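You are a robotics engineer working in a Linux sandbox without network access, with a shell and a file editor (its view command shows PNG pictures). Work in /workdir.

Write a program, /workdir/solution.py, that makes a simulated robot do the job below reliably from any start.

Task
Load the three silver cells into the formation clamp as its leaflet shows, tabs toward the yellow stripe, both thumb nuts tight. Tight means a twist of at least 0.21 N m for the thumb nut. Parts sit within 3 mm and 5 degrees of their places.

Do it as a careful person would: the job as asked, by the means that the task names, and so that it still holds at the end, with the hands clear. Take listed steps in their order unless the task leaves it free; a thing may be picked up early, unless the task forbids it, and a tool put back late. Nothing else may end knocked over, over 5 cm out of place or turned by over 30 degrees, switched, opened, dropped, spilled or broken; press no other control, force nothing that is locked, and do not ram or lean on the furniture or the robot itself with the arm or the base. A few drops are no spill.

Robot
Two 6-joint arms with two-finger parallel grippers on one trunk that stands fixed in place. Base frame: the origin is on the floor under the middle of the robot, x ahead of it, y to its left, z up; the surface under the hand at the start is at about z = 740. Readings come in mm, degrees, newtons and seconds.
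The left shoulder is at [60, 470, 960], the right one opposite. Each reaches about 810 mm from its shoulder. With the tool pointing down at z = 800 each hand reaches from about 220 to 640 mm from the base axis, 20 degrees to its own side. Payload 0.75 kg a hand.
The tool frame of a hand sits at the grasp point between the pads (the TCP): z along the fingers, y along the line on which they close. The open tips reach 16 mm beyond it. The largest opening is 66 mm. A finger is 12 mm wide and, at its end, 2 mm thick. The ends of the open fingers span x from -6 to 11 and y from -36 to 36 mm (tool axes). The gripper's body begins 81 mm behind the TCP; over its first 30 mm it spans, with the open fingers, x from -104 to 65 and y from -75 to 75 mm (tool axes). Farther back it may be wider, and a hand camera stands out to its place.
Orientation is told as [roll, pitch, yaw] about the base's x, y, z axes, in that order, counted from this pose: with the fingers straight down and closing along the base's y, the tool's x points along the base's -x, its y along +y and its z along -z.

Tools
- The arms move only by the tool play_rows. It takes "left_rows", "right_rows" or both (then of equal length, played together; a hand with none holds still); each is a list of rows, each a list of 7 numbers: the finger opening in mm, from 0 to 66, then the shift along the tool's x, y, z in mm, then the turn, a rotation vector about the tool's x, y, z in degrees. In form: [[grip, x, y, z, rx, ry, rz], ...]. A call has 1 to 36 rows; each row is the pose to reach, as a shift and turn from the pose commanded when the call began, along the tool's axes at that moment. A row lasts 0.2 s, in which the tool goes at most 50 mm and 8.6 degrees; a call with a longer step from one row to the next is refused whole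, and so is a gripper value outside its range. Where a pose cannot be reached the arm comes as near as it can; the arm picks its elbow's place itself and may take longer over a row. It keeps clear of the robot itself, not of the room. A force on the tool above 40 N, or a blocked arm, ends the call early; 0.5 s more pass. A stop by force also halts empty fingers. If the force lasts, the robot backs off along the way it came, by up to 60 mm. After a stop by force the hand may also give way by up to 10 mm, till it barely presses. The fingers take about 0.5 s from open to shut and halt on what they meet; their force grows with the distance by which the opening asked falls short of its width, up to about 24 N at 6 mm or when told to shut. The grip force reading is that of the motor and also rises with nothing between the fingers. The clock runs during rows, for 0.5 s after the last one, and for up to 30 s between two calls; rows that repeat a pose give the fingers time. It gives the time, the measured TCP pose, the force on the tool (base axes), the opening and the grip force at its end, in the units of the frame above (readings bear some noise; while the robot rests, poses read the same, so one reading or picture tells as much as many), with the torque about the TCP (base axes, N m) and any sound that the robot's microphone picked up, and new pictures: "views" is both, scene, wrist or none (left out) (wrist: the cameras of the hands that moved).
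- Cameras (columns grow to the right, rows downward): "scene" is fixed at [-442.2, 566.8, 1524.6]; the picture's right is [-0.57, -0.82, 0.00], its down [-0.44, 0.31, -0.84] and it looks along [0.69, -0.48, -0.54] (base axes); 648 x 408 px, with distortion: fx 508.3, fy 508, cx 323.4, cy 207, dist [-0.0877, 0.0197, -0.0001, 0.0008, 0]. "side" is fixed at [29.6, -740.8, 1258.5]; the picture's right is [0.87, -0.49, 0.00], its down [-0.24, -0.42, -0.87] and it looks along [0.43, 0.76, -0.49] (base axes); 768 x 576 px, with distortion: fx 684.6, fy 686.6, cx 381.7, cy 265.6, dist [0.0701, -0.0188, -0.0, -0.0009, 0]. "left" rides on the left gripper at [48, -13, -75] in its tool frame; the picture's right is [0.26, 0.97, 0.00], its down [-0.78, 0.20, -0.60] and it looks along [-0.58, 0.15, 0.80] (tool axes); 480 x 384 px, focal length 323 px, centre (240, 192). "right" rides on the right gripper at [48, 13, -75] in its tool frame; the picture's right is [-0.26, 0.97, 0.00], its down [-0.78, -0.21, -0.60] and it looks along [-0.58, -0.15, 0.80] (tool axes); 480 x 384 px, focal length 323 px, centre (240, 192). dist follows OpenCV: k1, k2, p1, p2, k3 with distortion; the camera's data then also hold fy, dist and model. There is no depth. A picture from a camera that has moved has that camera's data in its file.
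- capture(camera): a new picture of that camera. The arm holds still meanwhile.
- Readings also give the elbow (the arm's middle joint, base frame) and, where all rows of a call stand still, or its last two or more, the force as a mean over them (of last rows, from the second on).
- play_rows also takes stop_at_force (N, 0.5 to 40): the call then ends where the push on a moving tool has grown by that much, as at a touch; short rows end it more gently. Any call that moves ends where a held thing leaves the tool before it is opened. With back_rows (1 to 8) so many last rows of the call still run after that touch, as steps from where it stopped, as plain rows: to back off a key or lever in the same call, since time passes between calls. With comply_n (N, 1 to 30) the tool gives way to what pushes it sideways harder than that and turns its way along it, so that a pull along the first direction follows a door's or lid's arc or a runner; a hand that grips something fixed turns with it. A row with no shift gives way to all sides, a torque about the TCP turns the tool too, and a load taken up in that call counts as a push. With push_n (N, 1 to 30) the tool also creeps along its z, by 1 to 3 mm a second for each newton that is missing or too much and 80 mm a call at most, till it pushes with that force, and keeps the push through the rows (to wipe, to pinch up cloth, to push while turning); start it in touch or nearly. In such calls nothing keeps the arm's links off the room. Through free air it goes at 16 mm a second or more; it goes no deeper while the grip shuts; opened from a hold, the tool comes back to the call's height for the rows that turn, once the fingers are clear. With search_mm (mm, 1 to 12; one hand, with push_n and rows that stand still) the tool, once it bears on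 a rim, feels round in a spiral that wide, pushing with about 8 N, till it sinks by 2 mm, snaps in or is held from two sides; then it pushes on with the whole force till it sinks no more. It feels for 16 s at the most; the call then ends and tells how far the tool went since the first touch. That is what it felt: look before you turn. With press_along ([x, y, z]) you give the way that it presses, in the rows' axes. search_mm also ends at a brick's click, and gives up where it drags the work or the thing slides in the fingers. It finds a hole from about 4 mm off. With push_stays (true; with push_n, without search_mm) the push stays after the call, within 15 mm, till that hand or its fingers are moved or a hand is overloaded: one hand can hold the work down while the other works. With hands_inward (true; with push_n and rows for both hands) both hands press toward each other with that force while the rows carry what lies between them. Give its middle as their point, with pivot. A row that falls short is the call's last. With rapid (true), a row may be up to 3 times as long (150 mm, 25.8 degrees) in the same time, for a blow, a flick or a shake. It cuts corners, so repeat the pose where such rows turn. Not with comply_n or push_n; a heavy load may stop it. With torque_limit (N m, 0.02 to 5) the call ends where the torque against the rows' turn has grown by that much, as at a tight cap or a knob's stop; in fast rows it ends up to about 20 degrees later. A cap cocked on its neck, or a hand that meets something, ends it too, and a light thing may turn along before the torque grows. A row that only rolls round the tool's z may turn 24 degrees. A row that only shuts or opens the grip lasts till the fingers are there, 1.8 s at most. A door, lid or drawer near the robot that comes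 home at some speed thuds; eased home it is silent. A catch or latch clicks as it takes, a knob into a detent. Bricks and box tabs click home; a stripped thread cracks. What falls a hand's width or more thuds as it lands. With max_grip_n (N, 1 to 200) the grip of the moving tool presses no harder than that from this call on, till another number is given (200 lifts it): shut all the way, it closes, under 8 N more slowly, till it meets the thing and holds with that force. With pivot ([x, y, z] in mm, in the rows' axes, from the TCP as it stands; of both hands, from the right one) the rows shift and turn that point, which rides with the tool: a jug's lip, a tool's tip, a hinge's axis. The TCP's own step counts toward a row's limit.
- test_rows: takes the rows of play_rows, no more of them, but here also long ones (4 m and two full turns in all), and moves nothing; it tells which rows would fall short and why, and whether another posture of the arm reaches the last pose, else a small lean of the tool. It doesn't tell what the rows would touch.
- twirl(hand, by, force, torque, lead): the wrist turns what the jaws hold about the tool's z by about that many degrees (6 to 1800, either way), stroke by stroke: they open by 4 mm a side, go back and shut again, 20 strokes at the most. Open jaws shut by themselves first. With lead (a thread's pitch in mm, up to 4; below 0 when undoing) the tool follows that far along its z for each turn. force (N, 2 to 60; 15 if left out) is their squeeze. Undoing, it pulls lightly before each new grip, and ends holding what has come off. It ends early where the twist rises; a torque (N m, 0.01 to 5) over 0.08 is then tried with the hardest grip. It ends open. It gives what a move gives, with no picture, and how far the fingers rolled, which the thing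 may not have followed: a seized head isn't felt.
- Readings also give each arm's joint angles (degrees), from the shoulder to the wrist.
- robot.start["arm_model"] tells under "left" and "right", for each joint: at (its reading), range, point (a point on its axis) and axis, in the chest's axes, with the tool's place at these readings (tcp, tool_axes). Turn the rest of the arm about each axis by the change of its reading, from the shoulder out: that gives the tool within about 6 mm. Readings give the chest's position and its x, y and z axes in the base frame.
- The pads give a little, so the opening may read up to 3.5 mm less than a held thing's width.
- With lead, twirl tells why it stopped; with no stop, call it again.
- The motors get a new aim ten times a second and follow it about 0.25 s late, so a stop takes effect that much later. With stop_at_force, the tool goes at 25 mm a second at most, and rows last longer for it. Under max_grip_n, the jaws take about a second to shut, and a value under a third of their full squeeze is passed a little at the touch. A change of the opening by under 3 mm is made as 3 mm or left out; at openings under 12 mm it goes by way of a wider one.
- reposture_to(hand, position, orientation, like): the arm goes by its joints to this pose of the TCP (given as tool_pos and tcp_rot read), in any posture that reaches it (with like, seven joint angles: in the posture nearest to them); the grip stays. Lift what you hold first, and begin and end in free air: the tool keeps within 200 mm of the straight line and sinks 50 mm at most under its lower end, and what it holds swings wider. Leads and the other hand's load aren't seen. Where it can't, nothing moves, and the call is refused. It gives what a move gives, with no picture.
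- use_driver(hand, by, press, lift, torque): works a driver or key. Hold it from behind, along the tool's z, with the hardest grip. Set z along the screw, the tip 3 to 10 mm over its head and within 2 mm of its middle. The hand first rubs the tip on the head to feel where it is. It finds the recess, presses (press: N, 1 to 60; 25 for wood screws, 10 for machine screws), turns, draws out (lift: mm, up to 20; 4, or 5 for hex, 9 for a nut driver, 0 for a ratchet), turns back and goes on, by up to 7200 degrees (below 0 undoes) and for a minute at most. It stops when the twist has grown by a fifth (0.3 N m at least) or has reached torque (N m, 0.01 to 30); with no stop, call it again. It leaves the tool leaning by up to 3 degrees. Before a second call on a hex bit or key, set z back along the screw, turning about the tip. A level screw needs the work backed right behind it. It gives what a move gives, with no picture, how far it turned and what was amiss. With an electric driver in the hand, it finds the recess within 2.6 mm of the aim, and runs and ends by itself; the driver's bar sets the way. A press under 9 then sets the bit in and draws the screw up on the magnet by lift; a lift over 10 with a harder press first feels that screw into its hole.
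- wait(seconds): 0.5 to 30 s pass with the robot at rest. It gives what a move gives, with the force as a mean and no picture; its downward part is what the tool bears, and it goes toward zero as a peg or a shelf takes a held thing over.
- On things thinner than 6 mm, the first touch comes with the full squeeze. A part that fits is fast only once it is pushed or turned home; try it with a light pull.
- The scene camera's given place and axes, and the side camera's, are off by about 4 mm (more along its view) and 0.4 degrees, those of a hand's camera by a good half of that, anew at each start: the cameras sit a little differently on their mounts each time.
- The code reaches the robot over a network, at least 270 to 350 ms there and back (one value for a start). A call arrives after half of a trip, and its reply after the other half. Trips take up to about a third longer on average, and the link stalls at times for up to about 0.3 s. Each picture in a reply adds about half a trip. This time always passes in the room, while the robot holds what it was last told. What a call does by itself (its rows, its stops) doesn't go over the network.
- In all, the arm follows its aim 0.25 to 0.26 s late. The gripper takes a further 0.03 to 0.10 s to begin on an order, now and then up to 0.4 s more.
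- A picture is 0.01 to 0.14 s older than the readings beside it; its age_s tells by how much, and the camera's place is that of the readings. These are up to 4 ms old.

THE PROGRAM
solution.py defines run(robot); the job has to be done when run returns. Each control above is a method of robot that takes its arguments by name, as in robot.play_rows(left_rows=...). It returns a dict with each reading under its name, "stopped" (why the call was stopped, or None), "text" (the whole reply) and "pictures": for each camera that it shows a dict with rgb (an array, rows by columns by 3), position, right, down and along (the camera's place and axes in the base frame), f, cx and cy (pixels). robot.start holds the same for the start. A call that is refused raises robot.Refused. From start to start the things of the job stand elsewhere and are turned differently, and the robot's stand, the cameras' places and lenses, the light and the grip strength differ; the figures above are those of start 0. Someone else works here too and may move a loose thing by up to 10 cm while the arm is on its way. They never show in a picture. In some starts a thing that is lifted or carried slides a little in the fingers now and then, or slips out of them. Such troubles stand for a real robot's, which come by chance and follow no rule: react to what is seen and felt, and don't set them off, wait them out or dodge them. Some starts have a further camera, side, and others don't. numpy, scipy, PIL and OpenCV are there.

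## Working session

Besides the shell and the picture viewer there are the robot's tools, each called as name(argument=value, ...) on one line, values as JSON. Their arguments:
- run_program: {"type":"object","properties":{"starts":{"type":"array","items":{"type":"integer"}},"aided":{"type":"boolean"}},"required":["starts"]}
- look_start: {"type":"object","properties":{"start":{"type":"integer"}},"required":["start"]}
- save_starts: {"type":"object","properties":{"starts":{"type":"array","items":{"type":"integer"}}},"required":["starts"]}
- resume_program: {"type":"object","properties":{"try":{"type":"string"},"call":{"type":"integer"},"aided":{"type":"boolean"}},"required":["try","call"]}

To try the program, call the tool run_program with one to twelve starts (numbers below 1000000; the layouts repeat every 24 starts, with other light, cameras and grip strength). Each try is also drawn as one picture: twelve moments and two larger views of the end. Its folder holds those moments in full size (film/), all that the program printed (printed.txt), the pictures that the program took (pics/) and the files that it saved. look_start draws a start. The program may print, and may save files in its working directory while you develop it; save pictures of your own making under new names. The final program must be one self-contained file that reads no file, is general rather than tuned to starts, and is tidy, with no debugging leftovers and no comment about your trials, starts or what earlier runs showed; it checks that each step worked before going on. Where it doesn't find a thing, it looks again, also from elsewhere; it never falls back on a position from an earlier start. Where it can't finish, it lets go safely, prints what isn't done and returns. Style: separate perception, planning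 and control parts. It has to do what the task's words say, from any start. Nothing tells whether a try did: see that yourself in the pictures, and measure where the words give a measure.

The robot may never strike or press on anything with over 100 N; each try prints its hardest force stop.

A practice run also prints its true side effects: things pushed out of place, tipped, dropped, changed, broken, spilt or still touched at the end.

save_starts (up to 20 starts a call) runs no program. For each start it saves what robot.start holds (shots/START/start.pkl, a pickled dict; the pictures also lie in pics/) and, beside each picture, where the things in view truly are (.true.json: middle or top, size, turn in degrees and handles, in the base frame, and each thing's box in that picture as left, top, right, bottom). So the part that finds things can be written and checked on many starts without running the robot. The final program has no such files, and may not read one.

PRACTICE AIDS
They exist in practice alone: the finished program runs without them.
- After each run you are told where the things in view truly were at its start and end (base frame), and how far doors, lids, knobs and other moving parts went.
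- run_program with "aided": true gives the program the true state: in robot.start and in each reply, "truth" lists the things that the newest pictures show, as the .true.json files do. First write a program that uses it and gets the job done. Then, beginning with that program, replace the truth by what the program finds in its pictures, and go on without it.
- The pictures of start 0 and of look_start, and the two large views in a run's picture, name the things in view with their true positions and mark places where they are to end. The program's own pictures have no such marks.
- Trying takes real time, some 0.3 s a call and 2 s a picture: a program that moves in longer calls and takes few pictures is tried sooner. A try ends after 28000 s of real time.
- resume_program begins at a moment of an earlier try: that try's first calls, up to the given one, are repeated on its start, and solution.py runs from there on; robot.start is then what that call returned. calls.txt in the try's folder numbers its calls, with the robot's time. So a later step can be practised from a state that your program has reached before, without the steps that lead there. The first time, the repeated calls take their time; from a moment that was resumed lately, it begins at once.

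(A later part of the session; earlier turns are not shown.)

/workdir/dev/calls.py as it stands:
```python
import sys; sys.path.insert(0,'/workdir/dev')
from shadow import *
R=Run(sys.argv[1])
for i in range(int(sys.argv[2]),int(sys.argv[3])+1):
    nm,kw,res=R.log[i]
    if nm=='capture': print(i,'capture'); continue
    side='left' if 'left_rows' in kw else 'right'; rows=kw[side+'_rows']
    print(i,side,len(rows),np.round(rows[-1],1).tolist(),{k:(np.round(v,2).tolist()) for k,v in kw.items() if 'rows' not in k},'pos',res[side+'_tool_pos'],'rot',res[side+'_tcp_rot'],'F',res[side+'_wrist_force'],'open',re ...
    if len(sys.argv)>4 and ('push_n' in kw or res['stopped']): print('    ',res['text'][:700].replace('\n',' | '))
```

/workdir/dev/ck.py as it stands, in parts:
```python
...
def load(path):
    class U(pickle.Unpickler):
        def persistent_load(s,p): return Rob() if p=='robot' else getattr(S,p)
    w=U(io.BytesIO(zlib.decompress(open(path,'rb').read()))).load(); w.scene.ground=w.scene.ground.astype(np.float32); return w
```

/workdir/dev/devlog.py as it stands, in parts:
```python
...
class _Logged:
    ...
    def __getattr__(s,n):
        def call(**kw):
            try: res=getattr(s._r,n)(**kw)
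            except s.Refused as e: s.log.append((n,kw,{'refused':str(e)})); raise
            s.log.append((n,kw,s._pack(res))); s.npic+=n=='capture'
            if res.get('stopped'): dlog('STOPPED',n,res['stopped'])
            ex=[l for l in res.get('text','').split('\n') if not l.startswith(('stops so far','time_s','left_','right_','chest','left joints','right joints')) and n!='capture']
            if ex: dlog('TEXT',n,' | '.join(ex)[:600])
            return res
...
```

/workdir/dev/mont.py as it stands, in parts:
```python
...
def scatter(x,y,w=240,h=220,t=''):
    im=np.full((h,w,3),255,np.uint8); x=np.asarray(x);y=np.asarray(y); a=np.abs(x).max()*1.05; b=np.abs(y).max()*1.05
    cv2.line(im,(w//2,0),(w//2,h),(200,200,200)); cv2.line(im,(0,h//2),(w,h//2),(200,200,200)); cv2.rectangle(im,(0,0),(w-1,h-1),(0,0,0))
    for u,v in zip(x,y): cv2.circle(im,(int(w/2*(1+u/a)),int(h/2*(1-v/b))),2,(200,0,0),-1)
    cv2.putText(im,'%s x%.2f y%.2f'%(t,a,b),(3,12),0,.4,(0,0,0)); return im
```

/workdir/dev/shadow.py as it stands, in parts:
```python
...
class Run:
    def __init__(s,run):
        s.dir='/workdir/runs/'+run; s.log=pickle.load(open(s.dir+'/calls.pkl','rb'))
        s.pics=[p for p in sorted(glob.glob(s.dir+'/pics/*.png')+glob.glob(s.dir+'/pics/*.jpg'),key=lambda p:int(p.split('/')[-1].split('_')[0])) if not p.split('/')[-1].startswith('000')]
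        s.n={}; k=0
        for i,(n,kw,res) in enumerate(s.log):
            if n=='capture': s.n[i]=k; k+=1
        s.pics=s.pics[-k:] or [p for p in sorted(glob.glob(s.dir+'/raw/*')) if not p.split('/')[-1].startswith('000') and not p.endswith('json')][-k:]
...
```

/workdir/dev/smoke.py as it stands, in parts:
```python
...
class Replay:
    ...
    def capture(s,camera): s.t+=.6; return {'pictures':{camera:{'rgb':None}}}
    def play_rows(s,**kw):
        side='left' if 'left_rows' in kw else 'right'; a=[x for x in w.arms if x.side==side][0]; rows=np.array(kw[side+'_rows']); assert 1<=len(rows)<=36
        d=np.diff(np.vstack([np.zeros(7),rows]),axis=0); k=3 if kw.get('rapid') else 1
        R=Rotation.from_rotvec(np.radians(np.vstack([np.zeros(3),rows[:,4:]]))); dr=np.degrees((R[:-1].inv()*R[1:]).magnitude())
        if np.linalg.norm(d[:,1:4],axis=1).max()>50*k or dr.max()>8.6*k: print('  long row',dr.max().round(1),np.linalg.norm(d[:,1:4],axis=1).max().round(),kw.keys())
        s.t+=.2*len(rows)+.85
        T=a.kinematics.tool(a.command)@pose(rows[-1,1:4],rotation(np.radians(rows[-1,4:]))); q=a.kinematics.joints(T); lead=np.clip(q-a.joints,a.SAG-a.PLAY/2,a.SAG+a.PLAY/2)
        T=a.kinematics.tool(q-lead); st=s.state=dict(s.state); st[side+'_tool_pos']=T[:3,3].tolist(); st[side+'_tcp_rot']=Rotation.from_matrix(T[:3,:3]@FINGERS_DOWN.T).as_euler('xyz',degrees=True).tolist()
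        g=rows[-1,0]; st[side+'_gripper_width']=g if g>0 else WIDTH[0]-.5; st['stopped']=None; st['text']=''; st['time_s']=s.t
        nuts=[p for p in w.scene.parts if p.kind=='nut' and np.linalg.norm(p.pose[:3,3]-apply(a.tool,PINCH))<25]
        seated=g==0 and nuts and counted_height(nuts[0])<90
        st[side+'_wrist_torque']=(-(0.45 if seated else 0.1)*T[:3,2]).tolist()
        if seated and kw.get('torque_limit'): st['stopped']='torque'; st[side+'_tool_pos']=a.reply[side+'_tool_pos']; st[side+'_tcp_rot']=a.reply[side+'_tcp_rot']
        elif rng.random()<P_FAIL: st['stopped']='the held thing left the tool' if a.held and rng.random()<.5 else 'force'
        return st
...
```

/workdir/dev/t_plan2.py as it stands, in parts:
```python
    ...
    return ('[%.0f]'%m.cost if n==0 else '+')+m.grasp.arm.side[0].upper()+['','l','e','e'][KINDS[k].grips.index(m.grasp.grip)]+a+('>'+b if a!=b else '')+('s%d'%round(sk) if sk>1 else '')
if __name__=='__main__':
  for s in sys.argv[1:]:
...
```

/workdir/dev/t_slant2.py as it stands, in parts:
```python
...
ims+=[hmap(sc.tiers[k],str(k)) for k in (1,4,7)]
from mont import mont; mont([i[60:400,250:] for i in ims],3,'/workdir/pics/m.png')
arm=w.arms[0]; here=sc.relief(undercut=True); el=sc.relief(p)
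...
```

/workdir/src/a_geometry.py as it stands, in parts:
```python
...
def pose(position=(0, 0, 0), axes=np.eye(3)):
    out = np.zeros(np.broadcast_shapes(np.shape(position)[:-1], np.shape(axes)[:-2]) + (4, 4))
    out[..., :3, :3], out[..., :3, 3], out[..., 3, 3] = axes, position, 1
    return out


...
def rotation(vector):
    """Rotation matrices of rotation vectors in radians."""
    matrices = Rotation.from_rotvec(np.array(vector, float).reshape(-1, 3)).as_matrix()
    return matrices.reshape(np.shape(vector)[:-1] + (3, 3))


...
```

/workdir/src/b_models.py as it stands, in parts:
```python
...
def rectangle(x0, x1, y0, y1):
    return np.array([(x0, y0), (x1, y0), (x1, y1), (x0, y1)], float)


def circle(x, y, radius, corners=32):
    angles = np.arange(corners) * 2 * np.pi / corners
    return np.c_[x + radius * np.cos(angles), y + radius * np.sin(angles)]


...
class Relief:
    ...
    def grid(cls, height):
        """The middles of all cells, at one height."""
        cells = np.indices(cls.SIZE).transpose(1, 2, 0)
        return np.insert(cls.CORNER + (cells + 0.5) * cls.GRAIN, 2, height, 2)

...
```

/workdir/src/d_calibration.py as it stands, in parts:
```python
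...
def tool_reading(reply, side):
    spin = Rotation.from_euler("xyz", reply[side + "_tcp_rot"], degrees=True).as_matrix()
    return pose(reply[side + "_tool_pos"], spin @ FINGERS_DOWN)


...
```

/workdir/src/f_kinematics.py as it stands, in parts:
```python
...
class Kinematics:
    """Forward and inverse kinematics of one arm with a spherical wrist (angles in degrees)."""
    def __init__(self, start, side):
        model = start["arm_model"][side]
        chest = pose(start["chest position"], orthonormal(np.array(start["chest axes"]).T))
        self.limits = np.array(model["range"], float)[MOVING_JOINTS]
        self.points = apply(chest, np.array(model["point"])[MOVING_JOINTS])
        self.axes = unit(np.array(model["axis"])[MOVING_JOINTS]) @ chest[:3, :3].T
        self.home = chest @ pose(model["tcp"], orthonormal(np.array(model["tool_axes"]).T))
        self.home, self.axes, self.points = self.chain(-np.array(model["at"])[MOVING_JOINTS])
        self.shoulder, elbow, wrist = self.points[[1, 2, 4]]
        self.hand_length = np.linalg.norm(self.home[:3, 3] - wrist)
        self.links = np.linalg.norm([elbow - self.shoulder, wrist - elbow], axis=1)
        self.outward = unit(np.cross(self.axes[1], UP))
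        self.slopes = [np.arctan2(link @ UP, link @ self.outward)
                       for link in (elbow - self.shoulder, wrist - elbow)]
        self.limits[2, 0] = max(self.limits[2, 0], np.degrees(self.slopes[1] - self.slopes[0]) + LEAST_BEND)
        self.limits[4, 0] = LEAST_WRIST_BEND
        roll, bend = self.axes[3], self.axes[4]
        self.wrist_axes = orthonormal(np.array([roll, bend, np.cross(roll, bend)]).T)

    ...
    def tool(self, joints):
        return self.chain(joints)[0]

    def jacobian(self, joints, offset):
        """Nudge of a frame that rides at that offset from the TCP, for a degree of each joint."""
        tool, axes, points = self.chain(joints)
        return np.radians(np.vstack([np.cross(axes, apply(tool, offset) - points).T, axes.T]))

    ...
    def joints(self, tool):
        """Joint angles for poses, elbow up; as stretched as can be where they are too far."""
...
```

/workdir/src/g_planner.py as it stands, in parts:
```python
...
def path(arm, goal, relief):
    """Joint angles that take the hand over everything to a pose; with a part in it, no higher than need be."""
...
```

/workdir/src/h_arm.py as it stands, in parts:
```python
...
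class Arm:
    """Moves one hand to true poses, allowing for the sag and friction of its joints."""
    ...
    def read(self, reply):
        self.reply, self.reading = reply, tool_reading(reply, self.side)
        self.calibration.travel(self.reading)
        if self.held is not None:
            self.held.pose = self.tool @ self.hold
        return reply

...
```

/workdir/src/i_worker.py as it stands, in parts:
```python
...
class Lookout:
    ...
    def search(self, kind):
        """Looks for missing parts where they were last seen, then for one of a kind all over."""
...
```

```bash
cd /workdir && sed -i 's/(np.round(v,2).tolist())/(np.round(np.array(v,float),2).tolist())/' dev/calls.py; python3 dev/calls.py 038_start91 823 826 1 | cut -c1-330; python3 dev/calls.py 038_start91 851 853 | cut -c1-330;  python3 - <<'E'
import sys; sys.path.insert(0,'/workdir/dev')
from shadow import *
R=Run('038_start91')
for i in (823,851):
    print(np.round(R.log[i][1]['left_rows'],1)); print(R.log[i][2]['text'][:1500].replace('\n',' | '))
    print(R.log[i][2]['time_s']-R.log[i-1][2]['time_s'])
print(R.log[0][2]['arm_model']['left']['range'])
E
grep -H swing_back runs/03[678]_*/log.txt | python3 -c "
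import sys,re,numpy as np
for l in sys.stdin:
    a=[float(x) for x in re.search(r'tips \[(.*?)\]',l).group(1).split(',')]
    if np.hypot(*a[:2])>9 or a[2]<-3 or a[2]>13: print(l.strip())"
```

```text
823 left 19 [46.0, 8.8, -2.7, 0.1, -0.1, 0.3, 120.0] {'rapid': 1.0} pos [448.6, 57.7, 855.4] rot [0.7, 0.4, 102.2] F [-0.4, -13.1, 0.5] open 44.5 q [46.4, 51.0, 0.0, 48.1, 0.8, 80.9, 148.4] None
824 capture
825 left 2 [46.0, 5.4, 9.0, -0.2, -0.4, 0.2, 0.8] {} pos [447.9, 58.4, 855.1] rot [0.7, 0.5, 102.5] F [6.7, -18.0, 0.8] open 44.8 q [46.4, 50.5, 0.0, 49.0, 0.8, 80.4, 148.7] None
826 left 3 [46.0, -0.0, 0.0, 0.0, -0.0, 0.0, 0.0] {} pos [447.9, 58.4, 855.2] rot [0.6, 0.5, 102.5] F [4.0, -16.3, 0.4] open 44.8 q [46.4, 50.5, 0.0, 49.1, 0.8, 80.3, 148.7] None
851 left 18 [46.0, 5.6, -1.2, 5.1, 3.1, 2.9, 138.4] {'rapid': 1.0} pos [452.7, 62.0, 856.5] rot [-0.5, -1.1, 104.1] F [-22.4, 11.9, 0.9] open 43.7 q [46.4, 51.5, 0.0, 47.0, -0.9, 82.2, 150.6] None
852 capture
853 left 2 [46.0, 3.9, 7.6, -0.4, -0.4, 0.1, 0.7] {} pos [451.7, 61.9, 856.2] rot [-0.4, -1.2, 104.6] F [-17.4, 7.6, 1.1] open 44.0 q [46.5, 51.6, 0.0, 46.9, -0.9, 82.4, 151.2] None
[[  46.    -1.2   -0.5    8.9    1.    -0.1   -7.8]
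 [  46.    -1.     0.4   10.8    1.2    0.1  -22.8]
 [  46.     1.5    1.6   10.9    1.3    0.2  -38. ]
 [  46.     2.4    2.8   11.     1.3    0.3  -53.1]
 [  46.     3.3    3.7   11.1    1.3    0.4  -68.1]
 [  46.     4.4    4.5   11.1    1.3    0.6  -83.1]
 [  46.     5.7    4.9   11.2    1.2    0.7  -98.1]
 [  46.     7.1    5.7   11.3    1.     0.6 -113.1]
 [  46.     8.4    3.7    8.1    1.     0.7 -128.1]
 [  46.     9.9    4.7    0.3    0.5   -0.2 -143.2]
 [  46.    11.     3.9    0.3    0.5   -0.2 -158.2]
 [  46.    12.1    2.8    0.3    0.4   -0.2 -173.2]
 [  46.    12.9    1.5    0.3   -0.2    0.2  171.8]
 [  46.    12.8    0.2    0.3   -0.2    0.3  156.8]
 [  46.    10.4   -1.     0.2   -0.2    0.3  142. ]
 [  46.     9.2   -2.2    0.1   -0.1    0.3  127.1]
 [  46.     8.9   -2.6    0.1   -0.1    0.3  121.1]
 [  46.     8.8   -2.7    0.1   -0.1    0.3  120.3]
 [  46.     8.8   -2.7    0.1   -0.1    0.3  120. ]]
time_s: 1877.3 | left_tool_pos: [448.6, 57.7, 855.4] | left_tcp_rot: [0.7, 0.4, 102.2] | left_wrist_force: [-0.4, -13.1, 0.5] | left_wrist_torque: [-0.16, -0.01, -0.23] | left_gripper_width: 44.5 | left_grip_force: 0.0 | left_joint angles: [46.4, 51.0, 0.0, 48.1, 0.8, 80.9, 148.4] | left_elbow: [247.0, 274.1, 1103.0] | right_tool_pos: [300.5, -390.6, 1022.6] | right_tcp_rot: [-1.4, -1.8, -1.3] | right_wrist_force: [1.9, 1.0, -0.7] | right_wrist_torque: [-0.02, 0.02, 0.05] | right_gripper_width: 46.5 | right_grip_force: 0.1 | right_joint angles: [19.8, -20.3, 0.0, 117.9, -2.0, 81.3, 21.4] | right_elbow: [15.0, -486.1, 1262.0] | left joints allow a turn about the tool's z of: [320.0, -20.0] | chest position: [-0.3, -0.1, 959.9] | chest axes: [[1.0, 0.0, 0.0003], [0.0, 1.0, 0.0001], [-0.0003, -0.0001, 1.0]]
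4.7000000000000455
[[  46.     2.3    0.2   -1.4   -0.    -0.1   -8.3]
 [  46.     2.6    2.1   -5.5   -0.7   -0.6  -23.1]
 [  46.     2.7    3.1   -5.5   -0.9   -1.1  -37.9]
 [  46.     3.6    4.1   -5.6   -1.3   -1.3  -52.6]
 [  46.     4.2    4.9   -5.6   -1.5   -1.8  -67.4]
 [  46.     4.9    5.6   -5.7   -1.8   -2.2  -82.2]
 [  46.     4.8    5.7   -5.7   -2.    -2.6  -96.8]
 [  46.     3.7    5.2   -5.7   -2.2   -3.1 -111.4]
 [  46.     2.4    4.4   -5.7   -2.4   -3.5 -125.9]
 [  46.     3.3    4.1   -5.8   -2.6   -3.9 -140.7]
 [  46.     4.4    2.7   -5.8   -2.9   -4.  -155.4]
 [  46.     5.     2.    -5.8   -3.1   -4.4 -170.2]
 [  46.     4.9    2.8   -5.8    3.1    4.9  174.8]
 [  46.     5.4    1.     0.3    3.1    3.8  160.1]
 [  46.     5.7   -0.8    5.1    3.2    3.   145.4]
 [  46.     5.6   -1.1    5.1    3.2    2.9  139.4]
 [  46.     5.6   -1.2    5.1    3.2    2.9  138.7]
 [  46.     5.6   -1.2    5.1    3.1    2.9  138.4]]
time_s: 1951.4 | left_tool_pos: [452.7, 62.0, 856.5] | left_tcp_rot: [-0.5, -1.1, 104.1] | left_wrist_force: [-22.4, 11.9, 0.9] | left_wrist_torque: [-0.17, 0.05, -0.21] | left_gripper_width: 43.7 | left_grip_force: 0.0 | left_joint angles: [46.4, 51.5, 0.0, 47.0, -0.9, 82.2, 150.6] | left_elbow: [246.9, 272.9, 1100.2] | right_tool_pos: [300.4, -390.8, 1023.1] | right_tcp_rot: [-1.4, -1.9, -1.4] | right_wrist_force: [0.1, 0.0, 0.4] | right_wrist_torque: [0.01, 0.02, 0.0] | right_gripper_width: 46.5 | right_grip_force: 0.0 | right_joint angles: [19.7, -20.4, 0.0, 117.9, -2.0, 81.3, 21.4] | right_elbow: [14.2, -486.2, 1261.9] | left joints allow a turn about the tool's z of: [320.0, -20.0] | chest position: [-0.3, -0.1, 959.9] | chest axes: [[1.0, 0.0, 0.0003], [0.0, 1.0, 0.0001], [-0.0003, -0.0001, 1.0]]
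4.400000000000091
[[-175.0, 175.0], [-104.0, 70.0], [0.0, 0.0], [2.0, 178.0], [-175.0, 175.0], [-105.0, 126.0], [-175.0, 175.0]]
runs/036_start72/log.txt:[840/205 t1906] swing_back 60 h=92.3 tips [-13.2, -4.9, -4.2] (3 calls)
runs/036_start76/log.txt:[577/180 t1275] swing_back 60 h=98.6 tips [-5.7, -6.2, -18.0] (3 calls)
runs/036_start76/log.txt:[585/181 t1291] swing_back 60 h=98.4 tips [-3.2, 1.4, -3.6] (3 calls)
runs/036_start76/log.txt:[647/189 t1408] swing_back 60 h=96.7 tips [-2.7, 2.6, 15.3] (3 calls)
runs/036_start76/log.txt:[656/190 t1425] swing_back 60 h=96.5 tips [-2.3, -0.1, 15.0] (3 calls)
runs/036_start76/log.txt:[773/205 t1654] swing_back 59 h=93.4 tips [-7.9, -4.8, 3.3] (3 calls)
runs/036_start79/log.txt:[592/178 t1279] swing_back 60 h=96.7 tips [-4.9, -0.6, -5.1] (3 calls)
runs/036_start79/log.txt:[602/179 t1296] swing_back 60 h=96.5 tips [-5.8, -5.1, -3.9] (3 calls)
runs/036_start79/log.txt:[610/180 t1311] swing_back 60 h=96.3 tips [-5.7, -2.8, -6.3] (3 calls)
runs/036_start79/log.txt:[640/184 t1366] swing_back 60 h=95.5 tips [-5.3, -4.0, -5.9] (3 calls)
runs/036_start81/log.txt:[605/179 t1308] swing_back 60 h=96.3 tips [-9.6, -4.9, -6.9] (3 calls)
runs/036_start81/log.txt:[614/180 t1326] swing_back 60 h=96.1 tips [-10.2, -6.9, -13.8] (3 calls)
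runs/036_start81/log.txt:[622/181 t1341] swing_back 60 h=95.9 tips [-9.2, -8.2, -10.6] (3 calls)
runs/036_start81/log.txt:[635/182 t1366] swing_back 60 h=95.7 tips [-1.0, 0.5, 14.6] (3 calls)
runs/036_start81/log.txt:[663/186 t1420] swing_back 60 h=94.8 tips [-10.3, -9.1, -12.9] (3 calls)
runs/036_start81/log.txt:[672/187 t1437] swing_back 60 h=94.6 tips [-9.2, -5.1, -12.7] (3 calls)
runs/036_start81/log.txt:[680/188 t1453] swing_back 60 h=94.4 tips [-11.0, -9.9, -21.8] (3 calls)
runs/036_start81/log.txt:[688/189 t1469] swing_back 60 h=94.2 tips [-10.2, -10.8, -17.3] (3 calls)
runs/036_start82/log.txt:[747/186 t1644] swing_back 90 h=92.5 tips [-0.6, -1.3, 17.1] (3 calls)
runs/037_start67/log.txt:[648/186 t1541] swing_back 90 h=97.2 tips [-1.5, 4.2, 14.9] (3 calls)
runs/037_start67/log.txt:[772/202 t1815] swing_back 90 h=92.2 tips [-4.6, -0.2, 15.6] (3 calls)
runs/038_start85/log.txt:[570/172 t1313] swing_back 105 h=93.3 tips [-16.9, -8.0, -2.0] (3 calls)
runs/038_start88/log.txt:[795/213 t1772] swing_back 240 h=94.6 tips [1.1, -0.7, 15.2] (2 calls)
runs/038_start91/log.txt:[823/194 t1877] swing_back 240 h=92.1 tips [-36.0, -33.1, -1.1] (2 calls)
runs/038_start91/log.txt:[851/200 t1951] swing_back 221 h=91.4 tips [-31.7, -28.6, 0.6] (2 calls)
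```

```bash
cd /workdir && cat > dev/t_lead.py <<'E'
import sys; sys.path.insert(0,'/workdir/dev')
from shadow import *
def table(run):
    R=Run(run); st=R.log[0][2]; out=[]
    for side in ('right','left'):
        K=Kinematics(st,side); q=K.joints(tool_reading(st,side)); cmd=K.tool(q+Arm.SAG); known=True; prev=q
        for i,(nm,kw,res) in enumerate(R.log):
            if nm!='play_rows' or side+'_rows' not in kw or 'refused' in res: continue
            r=np.array(kw[side+'_rows'][-1]); cmd=cmd@pose(r[1:4],rotation(np.radians(r[4:])))
            T=tool_reading(res,side); q=K.joints(T); flag=0
            if res['stopped'] or 'push_n' in kw: cmd=K.tool(q+Arm.SAG); flag=2 if 'push_n' in kw else 1
            J=np.degrees(K.jacobian(q,np.zeros(3))); J[:3]/=1000
            tau=J.T@np.r_[res[side+'_wrist_force'],res[side+'_wrist_torque']]
            out.append(np.r_[i,side=='left',flag,K.joints(cmd)-q,tau,q,q-prev,res[side+'_gripper_width']]); prev=q
    return np.array(out)
if __name__=='__main__':
    import matplotlib; matplotlib.use('Agg'); import matplotlib.pyplot as P
    runs=sys.argv[1:]; f,ax=P.subplots(len(runs),6,figsize=(20,3.3*len(runs)),squeeze=False)
    for a,run in zip(ax,runs):
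        D=table(run)
        for j in range(6):
            a[j].scatter(D[:,9+j],D[:,3+j],c=D[:,0],s=4,cmap='jet'); a[j].grid(); a[j].set_title('%s j%d'%(run[-2:],j))
    P.tight_layout(); P.savefig('/workdir/pics/m.png',dpi=75)
E
python3 -c "import matplotlib" && python3 dev/t_lead.py 038_start89 038_start91 038_start94
```

```text
Traceback (most recent call last):
  File "<string>", line 1, in <module>
    import matplotlib
ModuleNotFoundError: No module named 'matplotlib'
```

View /workdir/pics/m.png

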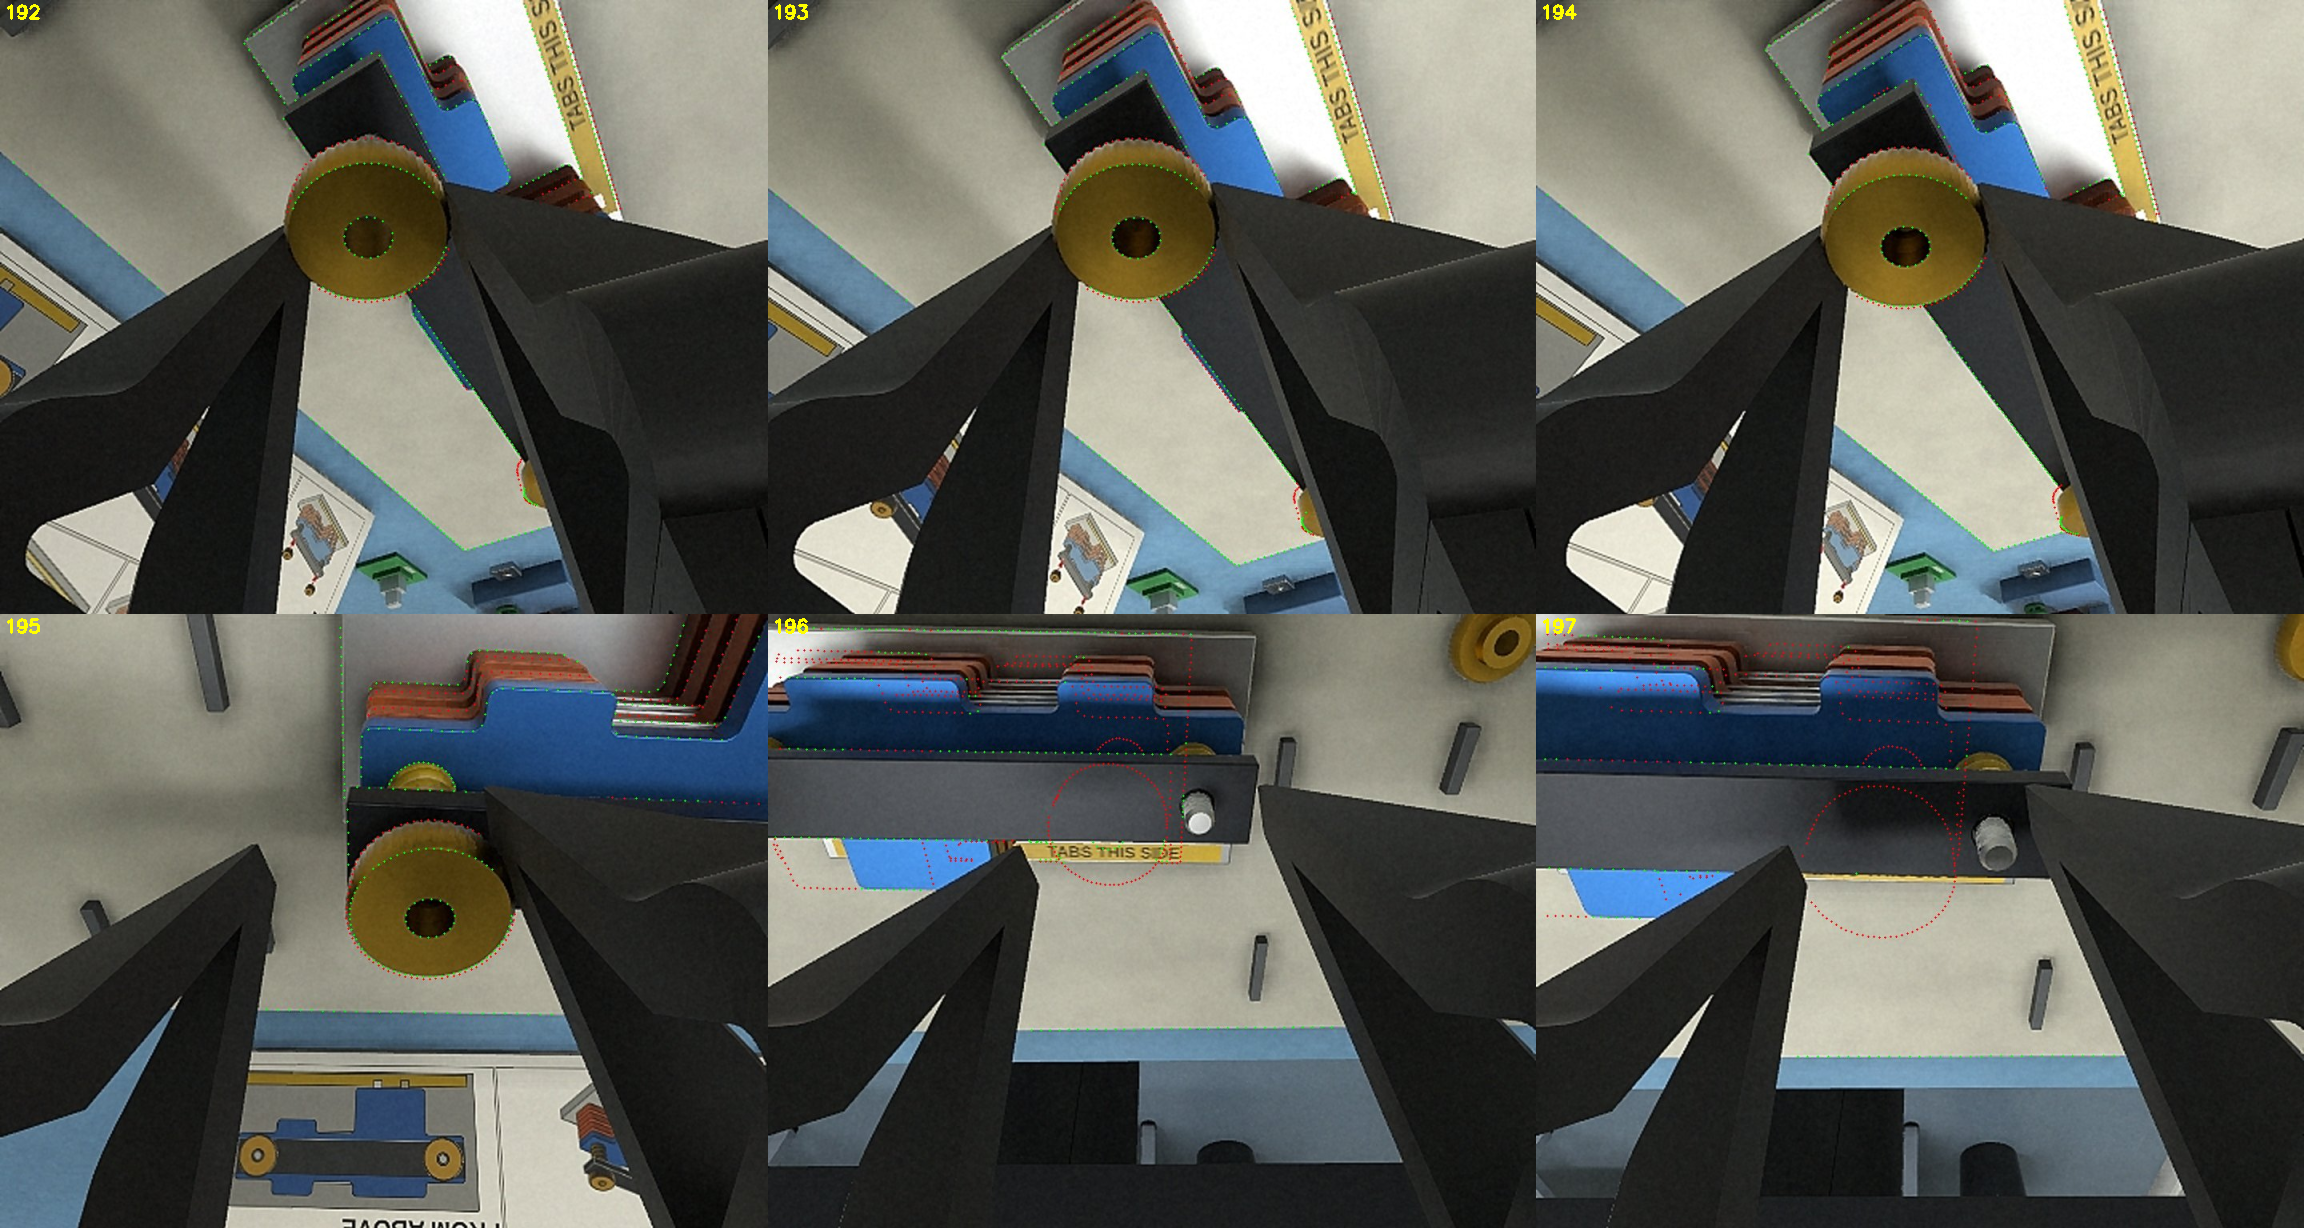

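```bash
cd /workdir && python3 - <<'E'
p='dev/t_lead.py'; s=open(p).read()
s=s[:s.index("if __name__")]+'''def scatter(x,y,c,title,W=270,H=230):
    im=np.full((H,W,3),255,np.uint8); x0,x1=np.percentile(x,[0,100]); y0,y1=np.percentile(y,[0,100])
    col=cv2.applyColorMap((255*(c-c.min())/(np.ptp(c)+1e-9)).astype(np.uint8)[:,None],cv2.COLORMAP_JET)[:,0]
    for a,b,k in zip(x,y,col): cv2.circle(im,(int(8+(W-16)*(a-x0)/(x1-x0)),int(H-8-(H-30)*(b-y0)/(y1-y0))),1,k.tolist(),-1)
    cv2.putText(im,'%s x%.2f..%.2f y%.1f..%.1f'%(title,x0,x1,y0,y1),(2,12),0,.38,(0,0,0),1); cv2.rectangle(im,(0,0),(W-1,H-1),(0,0,0)); return im
if __name__=='__main__':
    rows=[]
    for run in sys.argv[1:]:
        D=table(run); D=D[D[:,1]==0]
        rows.append(np.hstack([scatter(D[:,9+j],D[:,3+j],D[:,0],'%s j%d'%(run[-2:],j)) for j in range(6)]))
    cv2.imwrite('/workdir/pics/m.png',np.vstack(rows))
'''
open(p,'w').write(s)
E
python3 dev/t_lead.py 038_start89 038_start91 038_start94
```

```text
(no output)
```

View /workdir/pics/m.png

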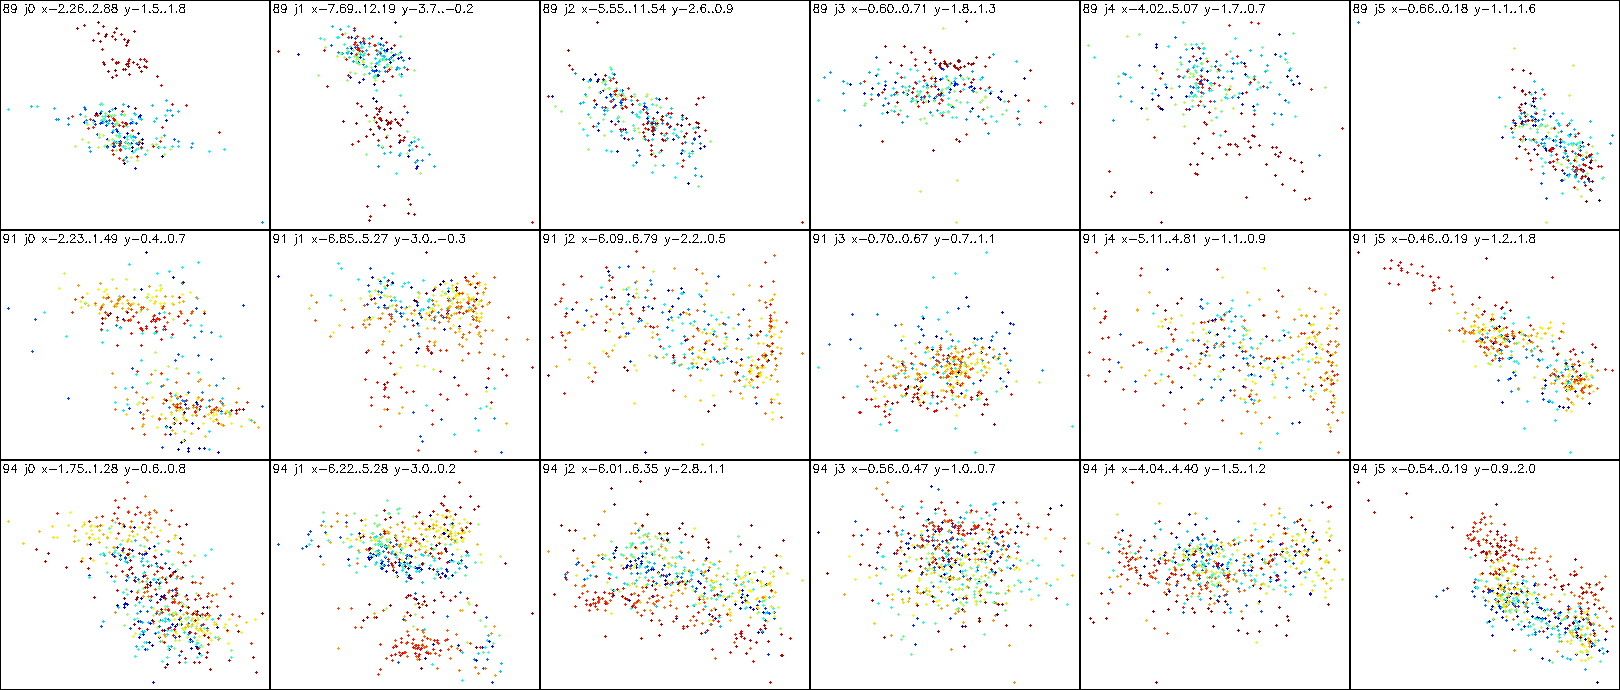

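```bash
cd /workdir && cat > dev/t_seek.py <<'E'
import sys,glob,os; sys.path.insert(0,'/workdir/dev')
from shadow import *
for d in sorted(glob.glob('/workdir/runs/03[3-8]_*')):
    if not os.path.exists(d+'/calls.pkl'): continue
    L=pickle.load(open(d+'/calls.pkl','rb'))
    for i,(nm,kw,res) in enumerate(L):
        if 'push_n' not in kw or 'refused' in res: continue
        side='left' if 'left_rows' in kw else 'right'
        txt=[l for l in res['text'].split('\n') if not l.startswith(('stops so far','time_s','left_','right_','chest','left joints','right joints'))]
        P=lambda r:np.array(r[side+'_tool_pos']); before=[x[2] for x in L[:i] if x[0]=='play_rows' and 'refused' not in x[2]][-1]
        o=''
        for j in range(i+1,min(i+8,len(L))):
            if L[j][0]=='play_rows' and side+'_rows' in L[j][1] and L[j][1][side+'_rows'][-1][0]>0:
                prev=[x[2] for x in L[:j] if x[0]=='play_rows'][-1]; o='open+%d %s'%(j-i,(P(L[j][2])-P(prev)).round(1)); break
        print(d[-11:],i,'%.0fs'%(res['time_s']-before['time_s']),(P(res)-P(before)).round(1),'mean',np.round(res.get(side+'_mean force',0),1),o,(' '.join(txt))[:110].replace('play_rows ',''))
E
python3 dev/t_seek.py | tail -50; python3 - <<'E'
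import sys; sys.path.insert(0,'/workdir/dev')
from shadow import *
R=Run('038_start89')
for i in (665,677,680,681,693):
    r=R.log[i][2]; print(i,r['right_wrist_force'],r.get('right_mean force'))
E
```

```text
033_start39 372 14s [ -1.2  -0.9 -39.7] mean [0.1 1.  5.9] open+2 [-0.2 -0.4  0.4] the right tool went since the first touch: [-1.3, -0.8, -28.9] stopped in row 3 (right hand): it sank and bear
033_start39 629 15s [-2.8 -0.5 -5. ] mean [0.4 0.8 7.1] open+4 [ 0.4  0.4 -0.1] the right tool went since the first touch: [-2.9, -0.7, -4.9] stopped in row 3 (right hand): it sank and bears
033_start40 438 19s [ 0.2  1.4 -6.1] mean [1.  0.6 7.1] open+4 [ 0.3 -0.2  0.1] the right tool went since the first touch: [-0.2, -0.1, -1.1]
033_start40 712 18s [-2.6  1.3 -4.7] mean [1.5 0.7 6.9] open+4 [0.5 0.4 0.1] the right tool went since the first touch: [-3.0, 1.2, -4.6]
033_start42 405 18s [-0.2  0.8 -2.6] mean [ 0.9 -1.5  7.1] open+4 [ 4.9 12.1 -9.3] the left tool went since the first touch: [-0.3, 0.8, -2.2]
033_start42 663 19s [ 0.7  1.  -3.3] mean [-0.1 -1.   7.2] open+4 [-5.3  6.4 -6.1] the right tool went since the first touch: [0.5, 1.0, -2.0]
033_start44 547 18s [-0.2  0.1 -1.1] mean [1.5 0.  7. ]  the right tool went since the first touch: [-0.2, -0.3, -1.1]
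033_start44 559 18s [-0.5  0.3 -0.7] mean [ 2.4 -0.3  6.9]  the right tool went since the first touch: [-0.6, 0.1, -0.9]
033_start44 571 18s [-2.1 -4.9 -4.4] mean [0.6 1.  6.8]  the right tool went since the first touch: [-2.1, -4.9, -4.3] stopped in row 3 (right hand): it sank and bears
033_start46 387 10s [ -2.8  -4.  -16.2] mean [2.6 2.8 6.3] open+6 [ 0.1 -0.6 -1.2] the right tool went since the first touch: [-2.8, -3.8, -16.5] stopped in row 3 (right hand): it sank and bear
033_start46 625 14s [-4.3 -3.8 -5.9] mean [1.  0.7 7. ] open+4 [-0.3  0.  -3.2] the right tool went since the first touch: [-3.8, -4.7, -5.3] stopped in row 3 (right hand): it sank and bears
033_start47 676 18s [-3.3 -0.1 -4.6] mean [0.3 0.8 6.5] open+4 [0.  0.1 0.1] the right tool went since the first touch: [-3.4, 0.0, -4.6]
034_start49 324 8s [  1.8   1.  -11.5] mean [1.9 1.6 6.4]  the right tool went since the first touch: [1.6, 0.9, -11.2] stopped in row 3 (right hand): it sank and bears 
034_start51 695 13s [-3.6 -3.2 -5. ] mean [-0.7  0.6  7. ] open+3 [0.4 1.2 0. ] the right tool went since the first touch: [-3.4, -3.0, -4.8] stopped in row 3 (right hand): it sank and bears
034_start52 319 15s [ -3.   -3.5 -45.7] mean [2.6 3.  5.6] open+2 [-1.4 -1.4 -4.8] the right tool went since the first touch: [-4.1, -2.3, -45.8]
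034_start54 613 18s [ 2.1 -2.4 -0.7] mean [0.1 0.5 7. ]  the right tool went since the first touch: [2.4, -2.2, -0.6]
034_start54 623 14s [ 1.6  0.9 -4.9] mean [0.3 0.5 7. ] open+4 [ 0.  -0.1  0. ] the right tool went since the first touch: [1.8, 0.7, -4.8] stopped in row 3 (right hand): it sank and bears a
034_start55 348 21s [  1.7   0.9 -44.9] mean [ 1.7 -0.   7.1] open+2 [-0.9  2.9 -2.5] the right tool went since the first touch: [0.0, 0.3, -1.9]
034_start55 403 18s [ 1.2 -0.5 -0.4] mean [-0.2 -0.2  6.8]  the right tool went since the first touch: [0.1, -1.0, -0.4]
034_start56 406 20s [ -2.6   1.3 -45.8] mean [0.8 0.5 6.6] open+2 [-0.3  0.5  0.3] the right tool went since the first touch: [-3.6, -0.1, -45.7] stopped in row 3 (right hand): it sank and bear
034_start59 285 18s [-1.8 -0.9 -0.2] mean [0.  0.1 7. ]  the right tool went since the first touch: [-1.7, -1.0, -0.3]
036_start72 358 18s [ 0.5 -0.4 -0.3] mean [0.2 0.2 7.1]  the right tool went since the first touch: [0.6, -0.1, -0.3]
036_start74 429 18s [ 1.1  1.3 -6.4] mean [-0.7 -0.9  7.2] open+3 [ 0.   0.7 -1.3] the right tool went since the first touch: [0.5, 1.1, -2.1] stopped in row 3 (right hand): it sank and bears a
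036_start74 638 18s [-1.7  2.2 -4.7] mean [0.1 0.  7. ] open+3 [ 1.8  1.  -3.2] the right tool went since the first touch: [-1.7, 2.2, -4.9]
036_start75 835 8s [-0.1  2.1 -5.1] mean [-0.7 -0.3  6.7] open+3 [-1.  -0.1 -1.2] the right tool went since the first touch: [-0.5, 0.6, -4.5] stopped in row 3 (right hand): it sank and bears 
036_start76 557 19s [-0.7 -0.9 -2.3] mean [2.7 2.8 6.7] open+4 [-2.8 -3.3 -8.7] the right tool went since the first touch: [-1.6, -0.3, -0.6]
036_start77 471 13s [-2.5  3.1 -4.8] mean [ 2.5 -1.9  6.7] open+4 [-0.3  0.4  1.1] the left tool went since the first touch: [-2.8, 3.1, -4.9] stopped in row 3 (left hand): it sank and bears ag
036_start78 441 18s [ 1.1  2.4 -5. ] mean [ 0.2 -0.7  7.2] open+4 [-0.5 -0.5 -0.2] the right tool went since the first touch: [0.6, 1.9, -2.5] stopped in row 3 (right hand): it sank and bears a
036_start79 503 18s [-0.7  0.2 -2.8] mean [2.8 3.  6.9] open+4 [-2.6 -2.5 -7. ] the right tool went since the first touch: [-1.0, -0.2, -1.0]
036_start81 498 18s [-0.3  0.6 -0.5] mean [ 0.  -0.2  7. ]  the right tool went since the first touch: [-0.7, 0.1, -0.1]
037_start62 379 9s [ 2.1  2.  -9.1] mean [ 0.5 -0.2  7. ] open+4 [1.8 1.3 0. ] the left tool went since the first touch: [2.3, 1.9, -9.0] stopped in row 3 (left hand): it sank and bears aga
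037_start63 642 14s [-3.8 -2.  -4.7] mean [2.2 1.8 6.8] open+3 [-0.2  0.7 -0.7] the right tool went since the first touch: [-3.8, -2.1, -4.7] stopped in row 3 (right hand): it sank and bears
037_start67 376 11s [ -2.5   3.  -45.2] mean [ 2.  -1.8  5.3] open+2 [-0.4 -0.1  0.3] the left tool went since the first touch: [-2.4, 3.4, -45.3] stopped in row 3 (left hand): it sank and bears a
037_start67 408 18s [ 0.2  0.1 -0.3] mean [0.2 0.6 7.9]  the right tool went since the first touch: [0.2, -0.3, -0.4]
037_start67 490 18s [ 2.2  0.  -0.5] mean [-1.4  0.9  6.8]  the left tool went since the first touch: [2.0, -0.1, -0.6]
037_start67 501 18s [-0.1 -0.2 -2.1] mean [-0.5  0.2  6.9] open+3 [-0.7  0.   0. ] the left tool went since the first touch: [0.2, 0.0, -2.5]
037_start68 575 18s [-0.6  0.  -1.1] mean [3.6 0.  6.8] open+4 [ -6.    4.  -10.4] the right tool went since the first touch: [-0.7, -0.1, -1.0]
037_start69 356 10s [-3.3  1.9 -4.9] mean [ 4.6 -3.7  6.7] open+4 [-0.2 -0.1 -0.1] the left tool went since the first touch: [-3.6, 3.0, -4.8] stopped in row 3 (left hand): it sank and bears ag
037_start69 596 9s [-3.5 -2.2 -5.1] mean [2.6 2.4 6.6] open+3 [-0.3  0.  -2. ] the right tool went since the first touch: [-3.5, -1.9, -5.1] stopped in row 3 (right hand): it sank and bears
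038_start85 458 14s [-5.6  2.  -5.1] mean [-0.1 -0.1  6.6] open+3 [ 0.6 -0.1 -3.5] the left tool went since the first touch: [-5.1, 1.9, -5.0] stopped in row 3 (left hand): it sank and bears ag
038_start87 492 18s [-1.3 -1.1  0. ] mean [0.  0.1 7.1]  the right tool went since the first touch: [-1.4, -1.0, -0.2]
038_start87 504 18s [ 0.1  0.2 -2.8] mean [ 1.3 -1.   7.3] open+3 [-0.8 -1.2  0.3] the right tool went since the first touch: [0.0, 0.0, -2.4]
038_start89 677 19s [-1.5 -1.5 -3.4] mean [-0.6  0.4  7.1] open+4 [ 0.6 -6.1 -8.8] the right tool went since the first touch: [-0.6, -1.3, -1.2]
038_start90 642 16s [-1.4  0.9 -4.9] mean [-0.1 -0.3  7.1] open+4 [-0.4  0.9 -1.2] the right tool went since the first touch: [-1.8, 0.7, -5.0] stopped in row 3 (right hand): it sank and bears 
038_start92 412 16s [ -2.8   0.5 -16.3] mean [-0.2 -0.2  6.7] open+6 [ 0.7 -0.5 -2.4] the right tool went since the first touch: [-2.8, 0.5, -16.1] stopped in row 3 (right hand): it sank and bears
038_start93 331 18s [-0.2  0.9 -0.5] mean [-0.4 -0.3  7.5]  the right tool went since the first touch: [-0.3, 0.8, -0.3]
038_start93 415 11s [-1.5  1.8 -5. ] mean [-2.4  2.3  6.9] open+4 [0. 0. 0.] the left tool went since the first touch: [-2.2, 2.7, -4.9] stopped in row 3 (left hand): it sank and bears ag
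038_start93 621 14s [-4.  -1.3 -4.7] mean [1.6 2.1 6.6] open+4 [0.9 0.1 0. ] the right tool went since the first touch: [-4.1, -1.3, -4.5] stopped in row 3 (right hand): it sank and bears
038_start94 402 8s [ -3.4  -0.9 -45.8] mean [2.5 2.  5.4] open+2 [0.9 1.1 1.1] the right tool went since the first touch: [-2.7, -1.2, -45.8] stopped in row 3 (right hand): it sank and bear
038_start94 662 18s [-0.7  0.3 -0.4] mean [0.8 0.1 7.1]  the right tool went since the first touch: [-0.8, 0.3, -0.4]
665 [-0.9, -0.8, 3.3] [0.45, -0.97, 3.34]
677 [-10.6, -4.5, 5.1] [-0.58, 0.43, 7.08]
680 [3.8, 6.2, 12.5] None
681 [0.9, 2.4, 6.4] [1.44, 2.85, 6.39]
693 [-6.8, -6.0, 0.7] [-7.14, -6.82, 0.88]
```

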